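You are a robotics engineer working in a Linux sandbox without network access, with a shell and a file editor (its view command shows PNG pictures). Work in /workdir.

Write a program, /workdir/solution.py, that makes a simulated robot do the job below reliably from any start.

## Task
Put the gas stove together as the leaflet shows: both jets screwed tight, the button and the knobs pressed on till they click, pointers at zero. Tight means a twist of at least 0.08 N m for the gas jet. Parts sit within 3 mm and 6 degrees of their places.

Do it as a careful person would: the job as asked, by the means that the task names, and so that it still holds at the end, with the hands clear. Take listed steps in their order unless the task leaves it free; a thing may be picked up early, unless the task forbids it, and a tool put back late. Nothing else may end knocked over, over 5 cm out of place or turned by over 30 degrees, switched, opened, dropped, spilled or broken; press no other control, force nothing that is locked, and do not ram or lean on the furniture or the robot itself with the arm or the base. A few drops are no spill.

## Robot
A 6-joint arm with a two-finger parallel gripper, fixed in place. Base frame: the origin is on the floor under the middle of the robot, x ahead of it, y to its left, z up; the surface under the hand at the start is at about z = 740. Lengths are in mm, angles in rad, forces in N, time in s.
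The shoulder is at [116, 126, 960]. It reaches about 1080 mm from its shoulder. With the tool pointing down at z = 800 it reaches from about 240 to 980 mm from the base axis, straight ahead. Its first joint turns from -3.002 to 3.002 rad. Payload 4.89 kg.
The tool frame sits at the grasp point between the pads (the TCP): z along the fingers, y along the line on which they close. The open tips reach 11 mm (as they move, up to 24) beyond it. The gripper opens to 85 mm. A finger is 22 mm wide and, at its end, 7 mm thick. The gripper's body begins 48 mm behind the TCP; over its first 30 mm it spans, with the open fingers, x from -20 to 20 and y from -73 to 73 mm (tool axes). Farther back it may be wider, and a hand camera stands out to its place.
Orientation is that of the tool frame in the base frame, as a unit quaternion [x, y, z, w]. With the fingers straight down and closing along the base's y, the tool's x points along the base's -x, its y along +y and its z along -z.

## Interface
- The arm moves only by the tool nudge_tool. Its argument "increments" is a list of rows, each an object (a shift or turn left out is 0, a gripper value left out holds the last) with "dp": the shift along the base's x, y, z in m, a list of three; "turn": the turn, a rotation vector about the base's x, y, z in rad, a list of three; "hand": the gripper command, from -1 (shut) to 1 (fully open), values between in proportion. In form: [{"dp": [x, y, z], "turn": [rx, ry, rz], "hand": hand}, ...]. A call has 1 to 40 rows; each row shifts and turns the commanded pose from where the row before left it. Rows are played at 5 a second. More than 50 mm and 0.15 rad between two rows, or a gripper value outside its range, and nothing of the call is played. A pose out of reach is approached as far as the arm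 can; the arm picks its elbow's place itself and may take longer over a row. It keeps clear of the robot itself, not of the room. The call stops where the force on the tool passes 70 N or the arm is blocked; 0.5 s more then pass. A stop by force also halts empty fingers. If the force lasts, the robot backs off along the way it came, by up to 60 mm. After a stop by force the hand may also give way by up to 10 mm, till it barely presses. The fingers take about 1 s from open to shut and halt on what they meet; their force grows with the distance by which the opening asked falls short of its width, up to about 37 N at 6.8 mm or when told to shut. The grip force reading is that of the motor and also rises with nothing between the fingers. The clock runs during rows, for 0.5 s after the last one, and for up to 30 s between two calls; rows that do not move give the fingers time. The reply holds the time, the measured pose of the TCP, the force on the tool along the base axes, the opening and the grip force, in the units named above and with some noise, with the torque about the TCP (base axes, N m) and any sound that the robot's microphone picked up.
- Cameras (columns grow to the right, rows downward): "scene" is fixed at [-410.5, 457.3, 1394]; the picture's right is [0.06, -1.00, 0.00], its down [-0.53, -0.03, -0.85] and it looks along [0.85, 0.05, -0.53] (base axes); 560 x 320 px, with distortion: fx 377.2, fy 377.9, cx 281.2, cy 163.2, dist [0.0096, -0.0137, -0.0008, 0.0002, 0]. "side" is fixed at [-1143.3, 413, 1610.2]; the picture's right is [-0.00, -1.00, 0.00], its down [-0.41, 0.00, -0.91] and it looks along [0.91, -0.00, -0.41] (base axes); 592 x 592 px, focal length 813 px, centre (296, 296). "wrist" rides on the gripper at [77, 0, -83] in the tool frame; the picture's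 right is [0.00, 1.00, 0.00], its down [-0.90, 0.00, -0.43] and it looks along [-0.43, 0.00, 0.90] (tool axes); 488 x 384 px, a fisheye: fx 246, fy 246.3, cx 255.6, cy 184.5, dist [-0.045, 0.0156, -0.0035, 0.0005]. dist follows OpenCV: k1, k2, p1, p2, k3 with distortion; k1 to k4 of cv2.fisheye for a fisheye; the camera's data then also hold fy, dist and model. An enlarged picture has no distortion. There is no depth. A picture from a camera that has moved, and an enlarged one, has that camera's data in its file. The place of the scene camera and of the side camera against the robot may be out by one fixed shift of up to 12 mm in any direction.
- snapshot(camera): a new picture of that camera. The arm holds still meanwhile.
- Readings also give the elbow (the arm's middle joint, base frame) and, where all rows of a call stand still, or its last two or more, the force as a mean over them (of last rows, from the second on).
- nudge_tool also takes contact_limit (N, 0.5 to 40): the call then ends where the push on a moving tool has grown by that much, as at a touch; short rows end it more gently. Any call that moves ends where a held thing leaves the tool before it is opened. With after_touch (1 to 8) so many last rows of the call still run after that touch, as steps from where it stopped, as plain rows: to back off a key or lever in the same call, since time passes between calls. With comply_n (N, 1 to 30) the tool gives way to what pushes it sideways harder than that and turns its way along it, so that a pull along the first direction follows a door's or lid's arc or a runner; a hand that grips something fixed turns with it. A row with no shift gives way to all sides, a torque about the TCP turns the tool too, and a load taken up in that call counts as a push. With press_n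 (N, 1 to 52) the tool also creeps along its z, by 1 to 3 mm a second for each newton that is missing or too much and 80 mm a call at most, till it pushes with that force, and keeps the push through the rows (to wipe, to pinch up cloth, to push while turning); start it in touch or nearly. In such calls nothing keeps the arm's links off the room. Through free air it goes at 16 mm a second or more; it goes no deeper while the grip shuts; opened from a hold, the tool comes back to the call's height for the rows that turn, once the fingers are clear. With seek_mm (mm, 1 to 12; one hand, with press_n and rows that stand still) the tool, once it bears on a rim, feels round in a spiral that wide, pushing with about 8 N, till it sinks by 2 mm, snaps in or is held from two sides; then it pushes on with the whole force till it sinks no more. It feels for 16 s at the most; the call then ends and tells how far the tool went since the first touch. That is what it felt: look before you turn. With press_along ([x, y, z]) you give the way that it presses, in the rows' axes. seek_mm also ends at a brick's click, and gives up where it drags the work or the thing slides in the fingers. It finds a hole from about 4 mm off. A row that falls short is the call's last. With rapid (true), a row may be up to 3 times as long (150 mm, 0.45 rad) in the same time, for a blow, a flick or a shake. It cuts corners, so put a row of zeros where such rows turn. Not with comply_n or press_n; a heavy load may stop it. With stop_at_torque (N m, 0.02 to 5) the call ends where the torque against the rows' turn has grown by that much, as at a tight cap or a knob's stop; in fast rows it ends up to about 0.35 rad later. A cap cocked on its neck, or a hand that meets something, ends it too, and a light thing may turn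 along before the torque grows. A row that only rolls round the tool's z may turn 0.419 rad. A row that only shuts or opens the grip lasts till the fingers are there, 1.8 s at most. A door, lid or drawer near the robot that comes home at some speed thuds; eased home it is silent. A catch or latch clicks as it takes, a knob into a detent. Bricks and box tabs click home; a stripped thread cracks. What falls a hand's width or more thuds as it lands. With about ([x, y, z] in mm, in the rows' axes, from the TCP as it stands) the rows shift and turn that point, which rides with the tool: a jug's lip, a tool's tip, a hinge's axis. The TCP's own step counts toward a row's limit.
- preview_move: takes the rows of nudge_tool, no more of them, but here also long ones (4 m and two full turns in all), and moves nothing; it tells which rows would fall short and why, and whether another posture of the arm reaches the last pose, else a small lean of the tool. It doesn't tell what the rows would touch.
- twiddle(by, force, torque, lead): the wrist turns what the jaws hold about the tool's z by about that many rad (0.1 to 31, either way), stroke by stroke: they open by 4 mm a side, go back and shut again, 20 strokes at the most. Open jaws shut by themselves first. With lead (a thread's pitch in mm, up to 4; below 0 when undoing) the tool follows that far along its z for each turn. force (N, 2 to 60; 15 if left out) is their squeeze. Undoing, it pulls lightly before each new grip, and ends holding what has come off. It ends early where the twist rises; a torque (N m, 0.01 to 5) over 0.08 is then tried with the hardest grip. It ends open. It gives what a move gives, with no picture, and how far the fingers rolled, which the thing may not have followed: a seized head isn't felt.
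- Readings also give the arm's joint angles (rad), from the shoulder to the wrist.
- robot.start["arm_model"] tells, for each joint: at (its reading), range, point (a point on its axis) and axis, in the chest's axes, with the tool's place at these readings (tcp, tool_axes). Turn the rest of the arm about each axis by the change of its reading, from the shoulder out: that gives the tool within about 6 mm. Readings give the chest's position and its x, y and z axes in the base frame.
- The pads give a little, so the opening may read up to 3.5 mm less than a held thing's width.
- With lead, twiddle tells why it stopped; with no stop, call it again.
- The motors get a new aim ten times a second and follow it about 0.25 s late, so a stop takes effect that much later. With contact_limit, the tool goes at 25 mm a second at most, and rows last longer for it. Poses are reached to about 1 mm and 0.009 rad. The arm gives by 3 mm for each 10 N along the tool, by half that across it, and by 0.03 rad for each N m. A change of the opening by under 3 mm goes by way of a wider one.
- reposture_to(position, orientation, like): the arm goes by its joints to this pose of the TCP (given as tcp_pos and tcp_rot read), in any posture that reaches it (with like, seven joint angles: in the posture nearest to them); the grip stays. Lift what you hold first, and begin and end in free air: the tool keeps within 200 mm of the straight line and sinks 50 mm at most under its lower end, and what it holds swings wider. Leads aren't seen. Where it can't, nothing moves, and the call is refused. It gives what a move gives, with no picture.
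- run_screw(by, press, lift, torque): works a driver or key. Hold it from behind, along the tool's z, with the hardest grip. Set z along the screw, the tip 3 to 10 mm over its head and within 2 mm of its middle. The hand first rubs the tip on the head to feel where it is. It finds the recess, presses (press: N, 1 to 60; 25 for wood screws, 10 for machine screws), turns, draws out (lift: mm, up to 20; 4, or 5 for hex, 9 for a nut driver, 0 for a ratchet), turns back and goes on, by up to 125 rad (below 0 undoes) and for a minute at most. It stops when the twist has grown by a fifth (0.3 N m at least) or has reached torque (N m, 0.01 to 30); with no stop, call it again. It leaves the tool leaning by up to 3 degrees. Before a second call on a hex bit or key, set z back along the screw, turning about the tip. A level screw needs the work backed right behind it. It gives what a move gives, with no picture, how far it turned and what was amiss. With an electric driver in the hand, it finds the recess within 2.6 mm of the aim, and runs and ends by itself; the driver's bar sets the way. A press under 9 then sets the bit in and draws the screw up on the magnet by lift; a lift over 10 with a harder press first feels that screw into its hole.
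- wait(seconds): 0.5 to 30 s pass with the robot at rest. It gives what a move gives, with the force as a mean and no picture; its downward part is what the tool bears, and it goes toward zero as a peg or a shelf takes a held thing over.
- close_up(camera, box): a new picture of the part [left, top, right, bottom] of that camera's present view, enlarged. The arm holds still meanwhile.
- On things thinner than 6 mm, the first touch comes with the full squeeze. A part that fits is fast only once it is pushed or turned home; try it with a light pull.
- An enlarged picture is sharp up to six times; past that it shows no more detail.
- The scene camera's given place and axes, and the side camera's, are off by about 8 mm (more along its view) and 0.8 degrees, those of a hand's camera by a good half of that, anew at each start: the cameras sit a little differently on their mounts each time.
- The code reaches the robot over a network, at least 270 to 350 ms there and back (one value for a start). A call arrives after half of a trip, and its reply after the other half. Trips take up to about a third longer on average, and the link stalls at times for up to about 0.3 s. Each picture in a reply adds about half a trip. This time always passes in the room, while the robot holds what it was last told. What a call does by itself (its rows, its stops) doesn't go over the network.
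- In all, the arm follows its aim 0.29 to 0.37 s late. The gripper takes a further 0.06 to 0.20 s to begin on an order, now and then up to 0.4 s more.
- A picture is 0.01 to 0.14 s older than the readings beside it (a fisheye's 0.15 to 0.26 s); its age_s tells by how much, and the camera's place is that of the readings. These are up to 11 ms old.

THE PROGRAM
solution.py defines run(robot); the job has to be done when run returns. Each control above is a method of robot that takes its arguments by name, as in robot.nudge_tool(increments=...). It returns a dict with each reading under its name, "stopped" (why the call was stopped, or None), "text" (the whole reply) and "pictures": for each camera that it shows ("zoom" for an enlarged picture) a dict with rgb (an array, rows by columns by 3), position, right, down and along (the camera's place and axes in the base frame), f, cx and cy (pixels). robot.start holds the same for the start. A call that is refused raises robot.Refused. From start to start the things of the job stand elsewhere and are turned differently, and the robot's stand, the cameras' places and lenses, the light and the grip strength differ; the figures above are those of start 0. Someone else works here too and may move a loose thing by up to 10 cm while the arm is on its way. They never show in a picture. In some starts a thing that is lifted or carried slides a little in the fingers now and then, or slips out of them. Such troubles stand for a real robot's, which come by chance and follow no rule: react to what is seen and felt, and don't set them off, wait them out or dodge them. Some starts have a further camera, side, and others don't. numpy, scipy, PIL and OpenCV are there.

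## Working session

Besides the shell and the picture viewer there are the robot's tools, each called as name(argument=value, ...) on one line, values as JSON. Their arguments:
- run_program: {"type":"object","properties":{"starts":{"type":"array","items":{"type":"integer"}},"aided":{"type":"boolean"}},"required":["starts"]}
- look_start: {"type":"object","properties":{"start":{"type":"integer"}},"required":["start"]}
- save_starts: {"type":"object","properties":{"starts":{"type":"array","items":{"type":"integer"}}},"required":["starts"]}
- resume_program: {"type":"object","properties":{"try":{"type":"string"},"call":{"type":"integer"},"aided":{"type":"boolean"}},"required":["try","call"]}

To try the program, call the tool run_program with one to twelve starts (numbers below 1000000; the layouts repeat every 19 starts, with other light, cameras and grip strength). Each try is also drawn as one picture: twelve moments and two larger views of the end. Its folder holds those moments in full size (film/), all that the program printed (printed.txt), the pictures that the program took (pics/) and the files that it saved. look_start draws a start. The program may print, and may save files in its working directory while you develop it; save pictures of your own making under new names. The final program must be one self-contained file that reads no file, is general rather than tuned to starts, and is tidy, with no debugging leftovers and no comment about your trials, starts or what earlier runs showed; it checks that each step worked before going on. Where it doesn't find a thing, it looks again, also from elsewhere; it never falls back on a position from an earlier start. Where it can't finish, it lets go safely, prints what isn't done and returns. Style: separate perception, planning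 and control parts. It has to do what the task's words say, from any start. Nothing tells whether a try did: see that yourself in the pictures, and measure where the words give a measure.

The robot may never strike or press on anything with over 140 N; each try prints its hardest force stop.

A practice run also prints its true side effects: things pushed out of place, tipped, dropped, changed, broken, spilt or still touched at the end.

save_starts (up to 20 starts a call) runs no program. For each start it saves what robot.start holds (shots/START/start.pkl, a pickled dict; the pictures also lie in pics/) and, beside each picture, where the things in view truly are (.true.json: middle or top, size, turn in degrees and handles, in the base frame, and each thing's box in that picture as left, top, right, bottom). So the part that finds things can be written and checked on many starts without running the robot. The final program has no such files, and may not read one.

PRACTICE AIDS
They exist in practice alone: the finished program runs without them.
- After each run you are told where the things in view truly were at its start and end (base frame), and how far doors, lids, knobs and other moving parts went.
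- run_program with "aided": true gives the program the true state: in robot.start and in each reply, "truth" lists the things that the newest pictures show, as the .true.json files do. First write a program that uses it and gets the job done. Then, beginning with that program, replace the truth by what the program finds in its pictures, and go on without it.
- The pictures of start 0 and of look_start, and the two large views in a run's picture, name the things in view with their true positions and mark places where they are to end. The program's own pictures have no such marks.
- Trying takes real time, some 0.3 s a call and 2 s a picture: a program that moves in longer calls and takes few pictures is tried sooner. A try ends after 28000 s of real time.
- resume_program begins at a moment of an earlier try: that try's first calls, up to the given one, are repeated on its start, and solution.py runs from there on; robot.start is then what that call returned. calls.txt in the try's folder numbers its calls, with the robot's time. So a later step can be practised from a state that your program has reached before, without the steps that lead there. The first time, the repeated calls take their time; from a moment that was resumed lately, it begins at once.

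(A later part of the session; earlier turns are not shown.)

```bash
cd /workdir; cat src/p7_job.py
```

```text
class Job:
    """Finds the stove and its parts and does the leaflet's steps one after the other."""

    def __init__(self, robot):
        self.robot = robot
        self.arm = Arm(robot)
        self.eye = Eye(robot, self.arm)
        self.world = World(self.arm.reach)
        self.specks = None      # of the enamel, in the stove's frame
        self.first = None       # the world as it was first seen, and the views of it
        self.stale = False      # the stove seems to have moved
        self.fallen = False     # some part has fallen
        self.part = None        # the part in the hand, with the pose that it was taken from
        self.held = None        # its pose in the tool's frame
        self.width = None       # its width between the pads

    def travel(self, goal):
        """Goes over all obstacles to the goal, with the part or else with open fingers."""
        if self.part is None:
            way, opening = self.world.route(self.arm.aim, goal, OPEN), OPEN
        else:
            way, opening = self.world.route(self.arm.aim, goal, self.width, part_balls(self.part.kind, self.held)), None
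        self.arm.move(*way, opening=opening, settle=True)

    # ------------------------------------------------------------ looking round

    def spot_the_stove(self):
        """The rough pose of the stove's middle, from the scene camera or else from a sweep of the hand."""
        plan = Plan(shift(z=TABLE_GUESS + STOVE_HEIGHT), (1100, 1100), 8)
        mark, middle = spot_stove(View(self.robot.start["pictures"]["scene"]), plan)
        high = raised(self.arm.aim, TABLE_GUESS + 360 - self.arm.aim[2, 3])
        self.arm.move(high, opening=OPEN, settle=True)
        for swing in (0, 0.5, -0.5, 1, -1, 1.5, -1.5):
            if mark > 0.4:
                return middle
            self.arm.move(*[turn(z=swing * share) @ high for share in (0.5, 1)], settle=True)
            views = self.eye.whole(), View(self.robot.snapshot(camera="scene")["pictures"]["scene"])
            mark, middle = max((spot_stove(view, plan) for view in views), key=lambda found: found[0])
        raise Setback("the stove is nowhere to be seen")

    def overview(self):
        """Pictures of the whole table from high above."""
        table, views = self.world.table, []
        for near, side in ((1, -1), (1, 0), (1, 1), (0, 1), (0, 0), (0, -1)):
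            target = apply(table, (150 - 350 * near, 390 * side, 0))
            place = apply(table, (30 - 270 * near, 190 * side, 440))
            for _ in range(3):
                tool = aimed(place, target, yaw_of(table))
                place = place + (self.arm.reach.within(tool, 30) - tool)[:3, 3]
            self.travel(self.arm.reach.within(aimed(place, target, yaw_of(table))))
            views += [self.eye.whole(), self.eye.close(target, 0.9 * np.linalg.norm(target - place))]
        return views

    def study_stove(self, middle):
        """Looks at the stove from many sides, to find the camera's true mount and the stove's pose."""
        pictures, tools = [], []
        for along, roll, lean_x, lean_y, distance in (
                (0, 0, -0.1, 0, 380), (-60, 0, -0.45, 0.2, 230), (60, 0, 0.1, -0.2, 230),
                (0, -1.1, 0.1, 0.3, 270), (-70, -2.2, -0.15, 0, 210), (60, -2.2, -0.45, -0.1, 300),
                (60, -0.7, -0.3, -0.35, 220), (0, 1.1, 0.1, -0.3, 320), (70, 2.2, -0.15, 0, 210),
                (-60, 1.6, -0.4, 0.3, 230)):
            target = apply(middle, (along, 0, 0))
            yaw = self.arm.reach.yaw_for(target, roll)
            for upright in (1, 0.5, 0):
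                place = target + distance * unit(apply(turn(z=yaw), (lean_x * upright, lean_y * upright, 1)))
                tool = aimed(place, target, yaw)
                posture = self.arm.reach.solve(tool)
                if posture.spare > 15 and posture.room > 0 and self.world.is_clear(tool, OPEN, margin=35):
                    self.travel(tool)
                    pictures.append(self.eye.close(target, max(190, distance * 0.85)).picture)
                    tools.append(self.arm.pose)
                    break
        self.eye.mount, self.eye.bias = fit_mount(pictures, tools)
        found = calibrate([View(picture, bias=self.eye.bias) for picture in pictures], middle)
        if found is None or found[2] > 0.5:
            raise Setback("the pictures of the stove don't agree")
        self.eye.error, specks, _ = found
        middle = raised(middle, specks[0, 2] - middle[2, 3])
        stove, quality = fit_stove([self.eye.view(picture) for picture in pictures], middle)
        if quality < 0.45:
            raise Setback("the stove's sockets are not where they should be")
        self.set_stove(stove)
        self.specks = apply(inverse(stove), specks)

    def set_stove(self, stove):
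        x, y, z = (stove @ STOVE_MIDDLE)[:3, 3]
        self.world.stove = stove
        self.world.table = shift(x, y, z - STOVE_HEIGHT) @ turn(z=np.arctan2(y, x))

    def prepare(self):
        world = self.world
        middle = self.spot_the_stove()
        self.set_stove(middle @ inverse(STOVE_MIDDLE))
        views = self.overview()
        plan = Plan(middle, (320, 320), 4)
        middle = max((spot_stove(view, plan) for view in views[2::6]), key=lambda found: found[0])[1]
        self.set_stove(middle @ inverse(STOVE_MIDDLE))
        world.leaflet = find_leaflet(views, world.table)
        self.study_stove(middle)
        views = [self.eye.view(view.picture) for view in views]
        world.leaflet = find_leaflet(views, world.table) or world.leaflet
        world.rims = find_rims(views, world.table)
        self.take_stock(views)
        self.first = replace(world, loose=[replace(part) for part in world.loose], seated=[]), views

    def take_stock(self, views, lost=None):
        """Finds the parts that are still to go on, but for one of the kind lost."""
        world = self.world
        known, strays = ([part for part in world.loose if part.stray == stray] for stray in (False, True))
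        wanted = Counter(kind for kind, _ in STEPS[len(world.seated):]) - Counter([lost, *(part.kind for part in strays)])
        world.loose = list(strays)
        for part in find_parts(views, world.table, world.is_free, list(wanted.elements()), known):
            part.stray = self.fallen and part not in known
            if part in known or all(np.linalg.norm((part.middle - stray.middle)[:2]) > 20 for stray in strays):
                world.loose.append(part)
        world.note_racks()

    def look_at(self, target, size, towards=UP, distance=240):
        """An enlarged picture of the target from about that direction."""
        self.travel(self.world.lookout(target, distance, towards, self.arm.aim))
        return self.eye.close(target, size)

    def look_round(self, part, target, size):
        """Enlarged pictures from three sides of a part near the target; a standing bar is seen from its flank."""
        table, flank = self.world.table, part.pose[:3, 1]
        yaws = yaw_of(table) + np.pi + 2.1 * np.arange(3)
        if part.kind in BARS and part.upright:
            x, y, _ = flank * np.sign(flank @ (table - part.pose)[:3, 3])
            yaws = np.arctan2(y, x) + np.array([-0.9, 0.9, np.pi])
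        return [self.look_at(target, size, UP + 0.7 * side, np.clip(1.4 * size, 220, 330)) for side in outward(yaws)]

    def find_stove_again(self):
        middle = self.world.stove @ STOVE_MIDDLE
        for _ in range(3):
            view = self.look_at(middle[:3, 3], 300, distance=300)
            for half in (0, np.pi):
                stove = follow_stove(view, middle @ turn(z=half) @ inverse(STOVE_MIDDLE), self.specks, 24)
                if stove is not None:
                    self.stale = False
                    return self.set_stove(stove)
            middle = spot_stove(self.eye.whole(), Plan(middle, (320, 320), 4))[1]
        raise Setback("the stove cannot be made out")

    # ------------------------------------------------------------ finding a part

    def measure(self, part, home):
        """Measures a standing part from close by. Tells whether it is there, and puts its kind right."""
        kind, world = part.kind, self.world
        middle, size = apply(part.pose, (0, 0, kind.height * 0.6)), kind.span + 45
        if kind in BARS:
            across = part.pose[:3, 1] * np.sign(part.pose[:3, 1] @ (world.table - part.pose)[:3, 3])
            views = [self.look_at(middle, size, 0.6 * across + UP, 300)]
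        else:
            self.travel(raised(self.plan_grasp(part, home).tool, HOVER))
            views = [self.eye.close(middle, size)]
        kinds = (JET, BUTTON) if kind in (JET, BUTTON) else (kind,)
        fits = {one: fit_standing(one, views, part.pose, 10) for one in kinds}
        if max(quality for _, quality in fits.values()) < 0.62:
            views = [self.look_at(middle, size)] + (views if kind in BARS else [])
            fits = {one: fit_standing(one, views, part.pose, 10) for one in kinds}
        kind = max(fits, key=lambda one: fits[one][1])
        pose, quality = fits[kind]
        if quality < 0.55:
            return False
        part.kind = BARS[int(notch_on_top(views, pose) < 0)] if kind in BARS else kind
        part.pose, part.sure = pose, True
        return True

    def examine(self, part, reach=0):
        """Measures a part that may lie anyhow within reach of its pose, until it shows where it was last found.

        Tells whether it is there.
        """
        kind, world = part.kind, self.world
        for _ in range(4):
            before = part.middle
            places = world.resting_places(kind, before, max(reach, 12 + kind.size / 5))
            target = places.mean(0) if reach else before
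            views = self.look_round(part, target, kind.size + 2 * max(reach, 25))
            part.pose, quality = fit_fallen(kind, views, places, part.pose, world.is_vacant)
            if quality < 0.48:
                break
            if reach == 0 and np.linalg.norm(part.middle - before) < 12:
                return quality > 0.56
            reach = 0
        return False

    def inspect(self, part, home):
        """Measures a loose part afresh, and forgets it if it is not there. Tells whether it is."""
        world = self.world
        if part.stray:
            world.loose.remove(part)
            if not self.examine(part):
                return False
            world.loose.append(part)
            if part.upright and part.kind not in BARS:
                part.pose = world.levelled(part)
                self.measure(part, home)
        elif not self.measure(part, home):
            world.loose.remove(part)
            return False
        return True

    def search(self, kind, hints):
        """Looks all over the table for a part that has got away; hints are poses that it may be near."""
        world, views = self.world, self.overview()
        self.take_stock(views, lost=kind)
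        leads = [(mark, shift(*place), 15 + kind.size / 4)
                 for mark, place in world.odd_spots(views, kind, *self.first) if mark > 0.25]
        leads += [(0.5, hint, 55) for hint in hints]
        tried = []
        for _, pose, reach in sorted(leads, key=lambda lead: -lead[0])[:8]:
            part = Part(kind, pose, sure=True, stray=True)
            if all(np.linalg.norm((pose - other)[:2, 3]) > 15 for other in tried):
                tried.append(pose)
                if self.examine(part, reach):
                    return world.loose.append(part)

    def find(self, kind, home):
        """A loose part of that kind, freshly measured."""
        world, doubts = self.world, []
        for look_again in (None, lambda: self.take_stock(self.overview()), lambda: self.search(kind, doubts)):
            if look_again:
                look_again()
            while choices := [part for part in world.loose if part.kind is kind] or \
                    [part for part in world.loose if part.kind is LOOKALIKE.get(kind) and not part.sure]:
                part = min(choices, key=lambda part: (not part.stray, np.linalg.norm((part.pose - home)[:2, 3])))
                doubts.append(part.pose)
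                if not self.inspect(part, home):
                    print(f"the {kind.name} is not where it was seen")
                    break
                if part.kind is kind:
                    return part
        raise Setback(f"no {kind.name} is to be seen")

    # ------------------------------------------------------------ taking it

    def plan_grasp(self, part, home):
        grasp = self.world.grasp(part, home, self.arm.aim) if part.upright else self.world.rescue(part)
        if grasp is None:
            raise Setback(f"the {part.kind.name} is out of reach")
        return grasp

    def take(self, part, home):
        arm, world, kind = self.arm, self.world, part.kind
        tool, self.width = self.plan_grasp(part, home)
        world.failed.append(tool)
        opening, above = self.width + 2 * SPARE, kind.height - kind.tips + 8
        before = shift(*above * part.pose[:3, 2]) @ tool if part.upright else tool @ shift(z=-28)
        hover = raised(before, HOVER - above if part.upright else 45)
        arm.move(*world.route(arm.aim, hover, OPEN), before, opening=opening, settle=True)
        arm.align()
        if arm.feel(tool, 5, 4) > (3.5 if part.stray else 0.5):
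            raise Setback(f"the fingers met something on their way to the {kind.name}")
        arm.ease()
        arm.grip(0)
        if not self.grips():
            arm.grip(opening)
            raise Setback(f"the fingers did not shut on the {kind.name}")
        miss = inverse(arm.pose) @ tool
        held = shift(miss[0, 3], 0, miss[2, 3]) @ turn(y=rotvec(miss)[1]) @ inverse(tool) @ part.pose
        out = part.pose[:3, 2] if tilt_of(part.pose) < 0.5 else UP
        if part.stray and arm.feel(shift(*10 * out) @ arm.aim, 14, 3) > 0.5:
            arm.move(tool)
            arm.grip(opening)
            raise Setback(f"the {kind.name} is stuck")
        world.loose.remove(part)
        self.part, self.held = part, held
        arm.move(shift(*30 * out) @ arm.aim, step=12)

    def grips(self):
        return self.width - 4 < self.arm.width < self.width + 2.5

    def check_grip(self):
        if not self.grips():
            raise Setback(f"the {self.part.kind.name} has slipped in the fingers")

    def check_hold(self):
        """Measures how the part lies in the fingers; a bar shows only edge-on there."""
        kind = self.part.kind
        self.check_grip()
        if kind not in BARS:
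            view = self.eye.close(kind.middle(self.arm.pose @ self.held), kind.span + 25)
            self.held, quality = fit_held(kind, view, self.arm.pose, self.held)
            if quality < 0.4:
                raise Setback(f"the {kind.name} lies askew in the fingers")

    def let_go(self):
        """Opens the fingers without a push on the part, and draws them back."""
        arm = self.arm
        self.part = None
        arm.ease()
        arm.grip(self.width + 2 * SPARE)
        arm.move(arm.reach.within(arm.aim @ shift(z=-RETREAT), 3), step=10)

    def set_down(self):
        """Stands the held part on the table; a bar is leant against the stove."""
        arm, kind = self.arm, self.part.kind
        tool = self.world.standing(kind, self.held, self.width)[1]
        self.travel(raised(tool, 60))
        arm.feel(raised(tool, -8), 3, 2.5)
        self.world.loose.append(Part(kind, arm.pose @ self.held, sure=True, stray=True))
        self.let_go()

    def fetch(self, kind, home):
        """Takes a part of that kind so that it can go home, first standing it up if it has fallen."""
        for _ in range(5):
            part = self.find(kind, home)
            self.take(part, home)
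            if part.upright:
                return
            self.set_down()
        raise Setback(f"the {kind.name} does not stand up")

    # ------------------------------------------------------------ putting it on

    def check_stove(self):
        """Makes sure that the stove has stayed in its place, or follows it."""
        for size, reach in ((200, 8), (280, 24)):
            view = self.eye.close(apply(self.arm.pose, (60, 0, 40)), size)
            stove = follow_stove(view, self.world.stove, self.specks, reach)
            if stove is not None:
                return self.set_stove(stove)
        self.stale = True
        raise Setback("the stove is not where it was")

    def feet(self, home):
        """Where the two ends of the held part's underside are, in the frame of its home."""
        ends = np.outer((-1, 1), (self.part.kind.half_length, 0, 0))
        return apply(inverse(home) @ self.arm.pose @ self.held, ends)

    def height_over(self, home):
        return self.feet(home)[:, 2].max()

    def insert(self, home, pitch=0.0):
        """Lowers the held part into its home, pitched at first if asked, and lets it find its way in."""
        arm, kind = self.arm, self.part.kind

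        def at(height, share=1.0):
            return home @ shift(z=height) @ turn(y=pitch * share) @ inverse(self.held)

        dip = kind.half_length * abs(pitch)
        top, low = kind.lead + 4 + dip, max(5, dip + 0.5)
        arm.move(at(top), step=20, settle=True)
        arm.align()
        arm.play([at(height) for height in np.arange(top - 1.5, low, -1.5)]
                 + [at(low * share, share) for share in np.linspace(1, 0, 6)] + [at(-1.2, 0), at(-2.5, 0)],
                 contact_limit=3)
        self.check_grip()
        if self.height_over(home) > 1.2:
            arm.press(4, comply_n=1 if kind in BARS else 2)
        feet = self.feet(home)
        if np.ptp(feet[:, 2]) > 1.5 and feet[:, 2].min() < 2:
            pivot, slope = home @ shift(*min(feet, key=lambda foot: foot[2])), unit(feet[1] - feet[0])[2]
            arm.press(4, [pivot @ turn(y=slope * share) @ inverse(pivot) @ arm.aim for share in np.linspace(0, 1, 8)],
                      comply_n=1)

    def seat(self, home):
        """Puts a part that only rests in its place into it. Tells whether it went home."""
        kind, pitch = self.part.kind, 0.0
        if kind is UPPER_BAR:
            view = self.eye.close(apply(home, (0, 0, 60)), 190)
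            pitch = fit_lean(view, home @ turn(z=np.pi / 2))[0] @ home[:3, 0] / 78
        self.insert(home, pitch)
        if self.height_over(home) > 1.5:
            self.arm.press(8, **(dict(comply_n=1) if kind in BARS else dict(seek_mm=3)))
        return self.height_over(home) < (7 if kind in BARS else 2)

    def click(self, home):
        """Presses a knob or the button onto its spindle. Tells whether it clicked."""
        arm = self.arm
        arm.sounds.clear()
        self.insert(home)
        for force in (12, 15, 22):
            if arm.has_heard_click() or self.height_over(home) < -3:
                break
            arm.press(force, **(dict(seek_mm=3) if self.height_over(home) > 4 and force > 12 else dict(comply_n=3)))
        return arm.has_heard_click()

    def screw(self, home):
        """Starts the jet's thread without letting go, then turns it stroke by stroke. Tells whether it took."""
        arm = self.arm
        self.insert(home)
        if self.height_over(home) > 5.5:
            arm.press(6, seek_mm=2)
        if self.height_over(home) > 5.5:
            return False
        axis = shift(*(arm.pose @ self.held)[:3, 3])
        room = ROLL_LIMIT - arm.reach.solve(arm.pose).roll
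        arm.press(4, [axis @ turn(z=-angle) @ inverse(axis) @ arm.aim for angle in np.arange(0.14, room, 0.14)])
        arm.ease()
        arm.grip(JET.width + 8)
        centred = home @ grip_on(JET, arm.reach.yaw_for(home[:3, 3], 0) - yaw_of(home), 0, 0, 0)
        arm.move(raised(centred, (arm.pose - centred)[2, 3]), settle=True)
        arm.align()
        for _ in range(4):
            arm.twiddle(by=31, force=20, torque=0.14, lead=1.0)
            if "torque asked" in arm.stop:
                return True
        raise Setback("the gas jet does not get tight")

    def is_home(self, kind, home):
        """Looks whether the part sits in its home: from where the hand is, and in doubt from all round."""
        def shows(views, least):
            pose, quality = fit_seated(kind, views, home)
            return quality > least and is_at(kind, pose, home)

        middle = kind.middle(home)
        return (kind not in BARS and shows([self.eye.close(middle, kind.span + 40)], 0.65)) \
            or shows(self.look_round(Part(kind, home), middle, kind.size + 30), 0.5)

    def put_on(self, kind, place):
        """Fetches a part, brings it to its place on the stove and fastens it there."""
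        arm, world = self.arm, self.world
        self.fetch(kind, world.home(kind, place))
        fasten = {JET: self.screw, KNOB: self.click, BUTTON: self.click}.get(kind, self.seat)
        for _ in range(2):
            yaw = world.seating(kind, self.held, world.home(kind, place), roll=-2.6 if kind is JET else None)[1]
            stance = place @ turn(z=yaw)
            self.travel(world.over(kind, world.home(kind, stance), self.held))
            self.check_stove()
            self.check_hold()
            if fasten(world.home(kind, stance)):
                break
        else:
            raise Setback(f"the {kind.name} does not go home")
        world.seated.append((kind, place))
        self.let_go()
        arm.move(arm.reach.within(raised(arm.aim, 45), 8), opening=OPEN, settle=True)

    def mount(self, step):
        """Does that step of the leaflet and checks it."""
        world, (kind, place) = self.world, STEPS[step]
        if len(world.seated) == step:
            self.put_on(kind, place)
        home = world.home(kind, place)
        if not self.is_home(kind, home):
            world.seated.pop()
            world.loose.append(Part(kind, home, sure=True, stray=True))
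            raise Setback(f"the {kind.name} does not sit in its place")
        world.failed.clear()

    # ------------------------------------------------------------ the whole job

    def get_clear(self):
        """Rises after a setback, sets down what is still held, and gives the part that has fallen, if any."""
        arm = self.arm
        last = arm.pose
        arm.move(arm.reach.within(raised(arm.aim @ shift(z=-20), 35), 8), step=15)
        if self.part is not None and arm.opening == 0 and arm.width > 2.5:
            self.set_down()
        part, self.part = self.part, None
        return part, last

    def recover(self):
        part, last = self.get_clear()
        if self.stale:
            self.find_stove_again()
        if part is not None:
            self.fallen = True
            self.search(part.kind, self.world.landings(part, last @ self.held))

    def persist(self, step, *arguments):
        """Tries a step until it works or keeps failing in the same way. Tells whether it worked."""
        setbacks = Counter()
        while max(setbacks.values(), default=0) < TRIES:
            try:
                if setbacks:
                    self.recover()
                step(*arguments)
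                return True
            except (Setback, self.robot.Refused) as setback:
                print(setback)
                setbacks[str(setback)[:30]] += 1
        return False

    def withdraw(self):
        self.get_clear()
        self.arm.move(self.arm.reach.within(raised(self.arm.aim, max(0, TABLE_GUESS + 330 - self.arm.aim[2, 3]))))

    def run(self):
        if self.persist(self.prepare):
            for step in range(len(STEPS)):
                if not self.persist(self.mount, step):
                    break
        self.persist(self.withdraw)
        missing = [kind.name for kind, _ in STEPS[len(self.world.seated):]]
        print("not done: " + ", ".join(missing) if missing else "the stove is put together")


def run(robot):
    Job(robot).run()
```

```bash
cd /workdir; cat src/p1_shapes.py src/p2_kit.py src/p2b_solid.py src/p4b_fallen.py
```

```text
# ======================================================================================
# The kit: shapes of the parts and their places on the stove
# ======================================================================================
# A shape is a table of points on a thing's edges. A row holds the point, the edge's direction,
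# the normals of the two faces that meet there, and 1 if it shows only as an outline.

def outward(angles):
    return np.stack([np.cos(angles), np.sin(angles), 0 * angles], -1)


def ring(radius, z, side=0):
    """A level circle, seen from above (side 0), on an outer wall (1) or on an inner wall (-1)."""
    out = outward(np.linspace(0, 2 * np.pi, int(24 + 1.5 * radius), endpoint=False))
    normal = side * out if side else 0 * out + UP
    return np.c_[radius * out + z * UP, np.cross(UP, out), normal, normal, np.zeros(len(out))]


def line(a, b, normal, other=None, outline=False):
    a, b = np.array(a, float), np.array(b, float)
    length = np.linalg.norm(b - a)
    count = int(max(2, min(length / 2, 8 + length / 8)))
    rest = np.r_[(b - a) / length, normal, normal if other is None else other, outline]
    return np.array([np.r_[a + (k + 0.5) / count * (b - a), rest] for k in range(count)])


def prism(corners, low, high, smooth=False):
    """An upright prism over corners that run anticlockwise; smooth ones show only their outline."""
    corners = np.c_[corners, np.zeros(len(corners))]
    following = np.roll(corners, -1, 0)
    faces = unit(np.cross(following - corners, UP))
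    edges = []
    for a, b, face, before in zip(corners, following, faces, np.roll(faces, 1, 0)):
        if high > low:
            edges.append(line(a + low * UP, a + high * UP, face, before, outline=True))
        if not smooth:
            edges.append(line(a + high * UP, b + high * UP, UP))
        if not smooth and high > low:
            edges.append(line(a + low * UP, b + low * UP, face))
    return np.vstack(edges)


def polygon(radius, count):
    return radius * outward(2 * np.pi * np.arange(count) / count)[:, :2]


def oblong(length, width):
    return np.array([[1, 1], [-1, 1], [-1, -1], [1, -1]]) * [length / 2, width / 2]


def cylinder(radius, low, high):
    return np.vstack([ring(radius, high), ring(radius, low, 1),
                      prism(polygon(radius, 48), low, high, smooth=True)])


def slab(corners, low, high, outline=False):
    """All edges of an upright prism over corners that run anticlockwise."""
    corners = np.c_[corners, np.zeros(len(corners))]
    following = np.roll(corners, -1, 0)
    faces = unit(np.cross(following - corners, UP))
    edges = []
    for a, b, face, before in zip(corners, following, faces, np.roll(faces, 1, 0)):
        edges += [line(a + low * UP, a + high * UP, face, before, outline),
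                  line(a + low * UP, b + low * UP, face, -UP, outline),
                  line(a + high * UP, b + high * UP, face, UP, outline)]
    return np.vstack(edges)


def lathe(profile):
    """All edges of a turned body. Its profile lists radii and heights and runs anticlockwise."""
    corners = np.insert(np.array(profile, float), 1, 0, axis=1)
    following = np.roll(corners, -1, 0)
    faces = unit(np.cross((0, 1, 0), following - corners))
    edges = []
    for a, b, face, before in zip(corners, following, faces, np.roll(faces, 1, 0)):
        if a[0] > 0:
            point = np.r_[a, 0, 1, 0, face, before, 0][None]
            edges += [moved(point, turn(z=yaw)) for yaw in np.arange(0, 2 * np.pi, 1 / (2 + a[0] / 3))]
        if face[0] > 0.5:
            side = line(a, b, *(apply(turn(z=yaw), face) for yaw in (-np.pi / 48, np.pi / 48)), outline=True)
            edges += [moved(side, turn(z=np.pi * k / 24)) for k in range(48)]
    return np.vstack(edges)


def moved(shape, pose):
    turned = [shape[:, k:k + 3] @ pose[:3, :3].T for k in (3, 6, 9)]
    return np.c_[apply(pose, shape[:, :3]), np.hstack(turned), shape[:, 12]]


@dataclass(eq=False)
class Kind:
    """A sort of part. Its frame lies in the middle of its underside as it stands upright."""
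    name: str
    shape: np.ndarray
    radius: float
    height: float
    face: tuple             # how it shows from above: height, inner radius, colour
    width: float            # what the fingers shut on
    tips: float             # height of the fingertips in the grip
    seat: float             # height of its underside over the stove's top once it is home
    lead: float             # how much higher it stands if it has missed its place
    floor: float = 3.0      # lowest height for the corner of a leaning finger
    grips: tuple = tuple((np.pi * k / 12, 0, 0) for k in range(24))     # yaw, shift along, across
    stances: int = 24       # how many yaws will do on the stove
    half_length: float = 0.0
    cant: float = 0.0       # how far the fingers point inwards when they grip off the middle

    @property
    def span(self):
        return 2 * (self.radius + self.half_length)

    @property
    def size(self):
        return np.hypot(self.span, self.height)

    def middle(self, pose):
        return apply(pose, self.height / 2 * UP)


def crown(name, radius):
    shape = np.vstack([cylinder(radius, 12, 24), ring(radius - 5.1, 24), ring(radius - 5.3, 11.6, -1)])
    return Kind(name, shape, radius, 24, (24, radius - 5, "yellow"), 2 * radius, 12.5, 37, 8)


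def cap(name, radius):
    shape = cylinder(radius - 0.1, 6.5, 12.3)
    return Kind(name, shape, radius, 14, (12, 0, "dark"), 2 * radius, 6.8, 55, 6)


def bar(name, offsets):
    beam = moved(prism(oblong(17, 6), -62, 62, smooth=True), shift(z=86.5) @ turn(y=np.pi / 2))
    legs = [moved(prism(oblong(12, 6), 28, 76, smooth=True), shift(x)) for x in (-70.7, 70.7)]
    grips = tuple((yaw, along, 0) for yaw in (0, np.pi) for along in offsets)
    return Kind(name, np.vstack([beam, *legs]), 3, 95, None, 6, 81, 0, 17,
                grips=grips, stances=2, half_length=74)


DISH = Kind("drip dish",
            np.vstack([ring(54.9, 19), ring(51.8, 19), ring(43, 3), ring(16.2, 3), ring(54.9, 12, 1)]),
            55, 19, (18, 51.5, "grey"), 7.2, 9.5, 0, 17, floor=9.5, cant=0.42,
            grips=tuple((np.pi * k / 12, 0, side) for k in range(24) for side in (-50.1, 50.1)))
JET = Kind("gas jet",
           np.vstack([prism(polygon(9, 6), 0, 11.8), prism(polygon(5.7, 6), 12, 12), ring(0.8, 16)[::3]]),
           9, 16, (12, 0, "yellow"), 17.5, 3, 17, 7, grips=tuple((np.pi * (k + 0.5) / 6, 0, 0) for k in range(12)))
TUBE = Kind("mixer tube", np.vstack([cylinder(15, 0, 40), ring(12.3, 40), ring(11.3, 39, -1)]),
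            15, 40, (40, 11.8, "grey"), 30, 20, 5, 28)
KNOB = Kind("knob", np.vstack([cylinder(15.8, 0, 12.6), prism(oblong(7.4, 30), 25.6, 25.6)]),
            16, 26, (12, 0, "red"), 8, 16, 4, 12, floor=15.5,
            grips=((np.pi / 2, 0, 0), (-np.pi / 2, 0, 0)), stances=1)
BUTTON = Kind("button", cylinder(9.5, 0, 17), 9.5, 19, (18, 0, "yellow"), 19, 5, 4, 12)
LARGE_CROWN, SMALL_CROWN = crown("large flame crown", 29), crown("small flame crown", 22)
LARGE_CAP, SMALL_CAP = cap("large burner cap", 29), cap("small burner cap", 22)
LOWER_BAR, UPPER_BAR = bar("lower pan bar", (0, -20, 20, -40, 40)), bar("upper pan bar", (-20, 20, -40, 40))
BARS = LOWER_BAR, UPPER_BAR
LOOKALIKE = {JET: BUTTON, BUTTON: JET, LOWER_BAR: UPPER_BAR, UPPER_BAR: LOWER_BAR}
BAR_IN_RACK = 6             # height of a racked bar's feet over the table
BLADE = 8                   # how far a knob's pointer lies from its middle, towards -y

# The stove's frame lies on its top between the burners; the zero marks are towards -y.
STOVE_HEIGHT = 46
STOVE_MIDDLE, STOVE_HALF = shift(y=-22.5), np.array([178, 103.5])
LEFT, RIGHT = shift(-90), shift(90)
SPINDLES = [shift(x, -95) for x in (0, -90, 90)]
SOCKETS = [burner @ turn(z=np.pi * k / 4) @ shift(70.7) for burner in (LEFT, RIGHT) for k in (1, 3, 5, 7)]
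STOVE_SHAPE = np.vstack(
    [moved(np.vstack([prism(oblong(18.6, 12.6), 0, 11.9), prism(oblong(13.3, 7.3), 12, 12)]), at)
     for at in SOCKETS]
    + [moved(np.vstack([ring(15.4, 4), ring(10.6, 16.5)]), at) for at in (LEFT, RIGHT)]
    + [moved(ring(6.9, 3.7), at) for at in SPINDLES])

# The leaflet's steps in their order. A knob with no turn in the stove's frame points at zero.
STEPS = [(DISH, LEFT), (DISH, RIGHT), (JET, LEFT), (JET, RIGHT), (TUBE, LEFT), (TUBE, RIGHT),
         (LARGE_CROWN, LEFT), (SMALL_CROWN, RIGHT), (LARGE_CAP, LEFT), (SMALL_CAP, RIGHT),
         (LOWER_BAR, LEFT @ turn(z=np.pi / 4)), (LOWER_BAR, RIGHT @ turn(z=np.pi / 4)),
         (UPPER_BAR, LEFT @ turn(z=-np.pi / 4)), (UPPER_BAR, RIGHT @ turn(z=-np.pi / 4)),
         (BUTTON, SPINDLES[0]), (KNOB, SPINDLES[1]), (KNOB, SPINDLES[2])]


@dataclass(eq=False)
class Part:
    kind: Kind
    pose: np.ndarray
    sure: bool = False      # told from its lookalike at close range
    stray: bool = False     # it may have fallen and lie anyhow

    @property
    def middle(self):
        return self.kind.middle(self.pose)

    @property
    def upright(self):
        return tilt_of(self.pose) < (0.3 if self.kind in BARS else 0.09)


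@dataclass
class Solid:
    """A part as it shows from all sides, and the ways to take it wherever it has fallen."""
    colour: str
    profile: list           # of its turned body
    holds: list             # frames (the fingers shut along their y) with the width there
    details: tuple = ()     # further edges
    period: float = 0.0     # the turn about its axis after which it looks the same; 0 if it is round

    @cached_property
    def shape(self):
        return np.vstack([lathe(self.profile), *self.details] if self.profile else self.details)


def girdle(height, width):
    return [(turn(z=np.pi * k / 12) @ shift(z=height), width) for k in range(24)]


def crown_solid(r):
    profile = [(0, 0), (10.7, 0), (10.7, 9), (r - 3, 9), (r, 12), (r, 24), (r - 5.2, 24), (r - 5.2, 11.6), (0, 11.6)]
    return Solid("yellow", profile, girdle(18, 2 * r))


def cap_solid(r):
    return Solid("dark", [(0, 0), (r - 6.8, 0), (r - 6.3, 6.5), (r, 6.5), (r, 12.3), (0, 14)], girdle(9.4, 2 * r))


def bar_solid(notch_on_top):
    lower, upper = [(-3.5, 78), (-3.5, 86.5), (3.5, 86.5), (3.5, 78)], [(3.5, 95), (3.5, 86.5), (-3.5, 86.5), (-3.5, 95)]
    outline = [(-76.7, 0), (-64.7, 0), (-64.7, 78), *lower * (not notch_on_top), (64.7, 78), (64.7, 0), (76.7, 0),
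               (76.7, 91), (73, 95), *upper * notch_on_top, (-73, 95), (-76.7, 91)]
    holds = [(turn(z=yaw) @ shift(x, 0, 87), 6) for yaw in (0, np.pi) for x in (-40, -20, 20, 40)]
    holds += [(turn(z=yaw) @ shift(0, y, z), 12) for yaw in (-np.pi / 2, np.pi / 2) for y in (-70.7, 70.7)
              for z in (25, 45, 60)]
    holds += [(shift(x, 0, 86.5) @ turn(x=roll), 17) for roll in (-np.pi / 2, np.pi / 2) for x in (-20, 20)]
    return Solid("dark", [], holds, [moved(slab(outline, -3, 3, outline=True), turn(x=np.pi / 2))], np.pi)


SOLIDS = {
    DISH: Solid("grey", [(16.2, 0), (45, 0), (54.9, 12), (54.9, 19), (51.8, 19), (51.8, 13), (43, 3), (16.2, 3)],
                [(turn(z=yaw) @ shift(0, 1.05 * side, 15) @ turn(x=-DISH.cant * np.sign(side)), DISH.width)
                 for yaw, _, side in DISH.grips]),
    JET: Solid("yellow", [(0, 12), (5.2, 12), (2.6, 16), (0, 16)], girdle(6, 17), [slab(polygon(9, 6), 0, 12)], np.pi / 3),
    TUBE: Solid("grey", [(12, 0), (15, 0), (15, 40), (12, 40)], girdle(20, 30)),
    KNOB: Solid("red", [(3.7, 0), (15.9, 0), (15.9, 12.6), (14.5, 14), (0, 14), (0, 8), (3.7, 8)], girdle(6.5, 32),
                [slab(oblong(7.6, 30), 14, 25.8)], np.pi),
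    BUTTON: Solid("yellow", [(3.7, 0), (9.5, 0), (9.5, 17), (8, 19), (0, 19), (0, 8), (3.7, 8)], girdle(9, 19)),
    LARGE_CROWN: crown_solid(29), SMALL_CROWN: crown_solid(22), LARGE_CAP: cap_solid(29), SMALL_CAP: cap_solid(22),
    LOWER_BAR: bar_solid(True), UPPER_BAR: bar_solid(False)}


# ---------------------------------------------------------------- parts that have fallen

class SolidFit(EdgeFit):
    """Lays a part on the views' edges whichever way it is turned."""

    def __init__(self, kind, views):
        self.kind, self.solid = kind, SOLIDS[kind]
        super().__init__(self.solid.shape, views)
        self.core = (self.shape[:, :3] - 2 * unit(self.shape[:, 6:9] + self.shape[:, 9:12]))[::5]
        self.section = np.zeros((200, 240), np.uint8)
        if self.solid.profile:
            cv2.fillPoly(self.section, [np.int32(4 * np.array(self.solid.profile) + (0, 8))], 1)
            self.section = cv2.erode(self.section, np.ones((5, 5)))

    def visible(self, pose, view):
        points, pixels, normals = super().visible(pose, view)
        towards = unit(apply(inverse(pose), view.place) - points)
        x, y, z = np.moveaxis(points[:, None] + np.geomspace(1.5, 40, 12)[:, None] * towards[:, None], -1, 0)
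        seen = ~self.section[np.int32(4 * z + 8).clip(0, 199), np.int32(4 * np.hypot(x, y)).clip(0, 239)].any(1)
        return points[seen], pixels[seen], normals[seen]

    def attitudes(self, step=np.pi / 12):
        """All ways in which the part can be turned about its middle; finer for a bar that stands or lies flat."""
        spins = np.arange(0, self.solid.period or step, step * (2 if self.kind is KNOB else 1))
        turns = [turn(z=yaw) @ turn(y=tilt) @ turn(z=spin)
                 for tilt in np.arange(0, np.pi + step / 2, step) for spin in spins
                 for yaw in np.linspace(0, 2 * np.pi, 1 + int(2 * np.pi * abs(np.sin(tilt)) / step), endpoint=False)]
        if self.kind in BARS:
            turns += [turn(z=yaw) @ turn(x=roll) for roll in (0, np.pi / 2) for yaw in np.arange(0, 2 * np.pi, 0.09)]
        return [one @ shift(z=-self.kind.height / 2) for one in turns]

    def rough_poses(self, spot, places, grain):
        """For each attitude the best of the places (near spot) for the part's middle, the likeliest first."""
        half = int(0.75 * self.kind.size / grain)
        layers = []
        for view in self.views:
            factor = 1 / (grain * view.scale(spot))
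            small = cv2.resize(view.rgb, None, fx=factor, fy=factor, interpolation=cv2.INTER_AREA)
            match = colour(small, self.solid.colour)
            image = np.dstack([edge_field(small), match - 0.7 * blur(match, self.kind.radius / grain + 3)])
            columns, rows = np.int32((view.project(places) + 0.5) * factor).clip(0, len(small) - 1).T
            layers.append((view, factor, np.pad(image, [(half, half), (half, half), (0, 0)]), (rows, columns)))
        found = []
        for attitude in self.attitudes():
            pose, marks, count = shift(*spot) @ attitude, 0.0, 0
            for view, factor, image, cells in layers:
                _, pixels, normals = self.visible(pose, view)
                spots = np.r_[pixels, view.project(apply(pose, self.core))] - view.project(spot)
                values = block_diag(doubled(normals), np.full((len(self.core), 1), len(pixels) / len(self.core)))
                kernel = np.zeros((2 * half + 1, 2 * half + 1, 3), np.float32)
                np.add.at(kernel, tuple(np.int32(spots * factor + half + 0.5).clip(0, 2 * half).T[::-1]), values)
                marks = marks + cv2.matchTemplate(image, kernel, cv2.TM_CCORR)[cells]
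                count += len(pixels)
            found.append((marks.max() / (count + 1), shift(*places[marks.argmax()]) @ attitude))
        return [pose for _, pose in sorted(found, key=lambda entry: -entry[0])]

    def settle(self, pose, grain):
        for reach in (2.5 * grain, 1.2 * grain, 1.0):
            pose = self.refine(pose, np.eye(4), range(6), reach)
        return pose

    def polish(self, pose):
        """The best fit that is only a little shifted from that pose."""
        span = self.kind.size / 15
        return self.settle(self.search([pose], lattice(span, span / 7, *np.eye(3)), 0.7), 1)

    def support(self, pose):
        return (self.marks(pose) - 0.25).sum()


def hide(mask, plan, camera, blocks):
    """Clears those cells of a plan's mask that the blocks cover as seen from the camera."""
    camera = apply(inverse(plan.frame), camera)
    for x, y, yaw, half_x, half_y, radius, top in blocks:
        corners = (oblong(2 * half_x, 2 * half_y)[:, None] + polygon(radius + 4, 12)).reshape(-1, 2)
        corners = apply(inverse(plan.frame) @ shift(x, y, top) @ turn(z=yaw), np.c_[corners, 0 * corners[:, 0]])
        if corners[0, 2] > -10:
            cast = camera + (corners - camera) * camera[2] / (camera[2] - corners[0, 2])
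            cells = np.r_[corners, cast][:, :2] / plan.step + (plan.count - 1) / 2
            cv2.fillConvexPoly(mask, cv2.convexHull(np.int32(cells.round())), 0)


def oddness(views, blocks, plan, kind):
    """How much each cell of the plan stands out from the ground in the colour of that kind."""
    total, weights = np.zeros((2, *plan.count[::-1]), np.float32)
    name = SOLIDS[kind].colour
    for view in views:
        rgb, weight = plan.lay(view)
        usual = cv2.medianBlur(rgb.astype(np.uint8), 61).astype(np.float32)
        odd = ramp(abs(np.log((rgb + 8) / (usual + 8))).max(-1), 0.1, 0.4)
        match = colour(rgb, "grey") * (rgb[..., 2] < usual[..., 2]) if name == "dark" else colour(rgb, name)
        hide(weight, plan, view.place, blocks)
        total += weight * odd * match
        weights += weight
    return total / (weights + 0.05)


def find_odd_spots(now, before, plan, ground, kind):
    """Marks and places on the ground (a mask of the plan) where a part of that kind may newly lie.

    now and before each hold views and the blocks of what is known to stand in them.
    """
    odd = oddness(*now, plan, kind) - 0.8 * cv2.dilate(oddness(*before, plan, kind), np.ones((3, 3)))
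    radius = np.linalg.norm(plan.offsets(kind.size), axis=-1) / (kind.size / 2)
    area = (24 if kind in BARS else 0.6 * kind.span) * kind.span / plan.step ** 2
    marks = correlate(np.maximum(odd, 0) * ground, np.clip(1.3 - radius ** 2, 0, 1) / area)
    return [(mark, place) for mark, place, _ in plan.peaks(marks, kind.span / 2 + 20, 4)]


def grain_of(kind):
    """The coarseness with which a part of that kind is searched for."""
    return np.clip(kind.size / 28, 1, 5)


def fit_fallen(kind, views, places, guess, is_vacant):
    """The pose of a part that lies anyhow with its middle at one of the places, and the fit's quality.

    guess is a likely pose; is_vacant tells whether points are free of known things.
    """
    fit, grain = SolidFit(kind, views), grain_of(kind)
    poses = [fit.polish(guess)]
    if kind not in BARS or fit.quality(poses[0]) < 0.64:
        poses += [fit.settle(pose, grain) for pose in [guess, *fit.rough_poses(places.mean(0), places, grain)[:20]]]
        poses += [fit.polish(pose) for pose in sorted(poses, key=fit.support)[-4:]]
    poses = [pose for pose in poses if is_vacant(apply(pose, fit.core)).mean() > 0.3]
    if not poses:
        return guess, 0.0
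    pose = max(poses, key=fit.support)
    if kind is TUBE and pose[2, 2] < 0:
        pose = pose @ shift(z=kind.height) @ DOWN
    return pose, fit.quality(pose)
```

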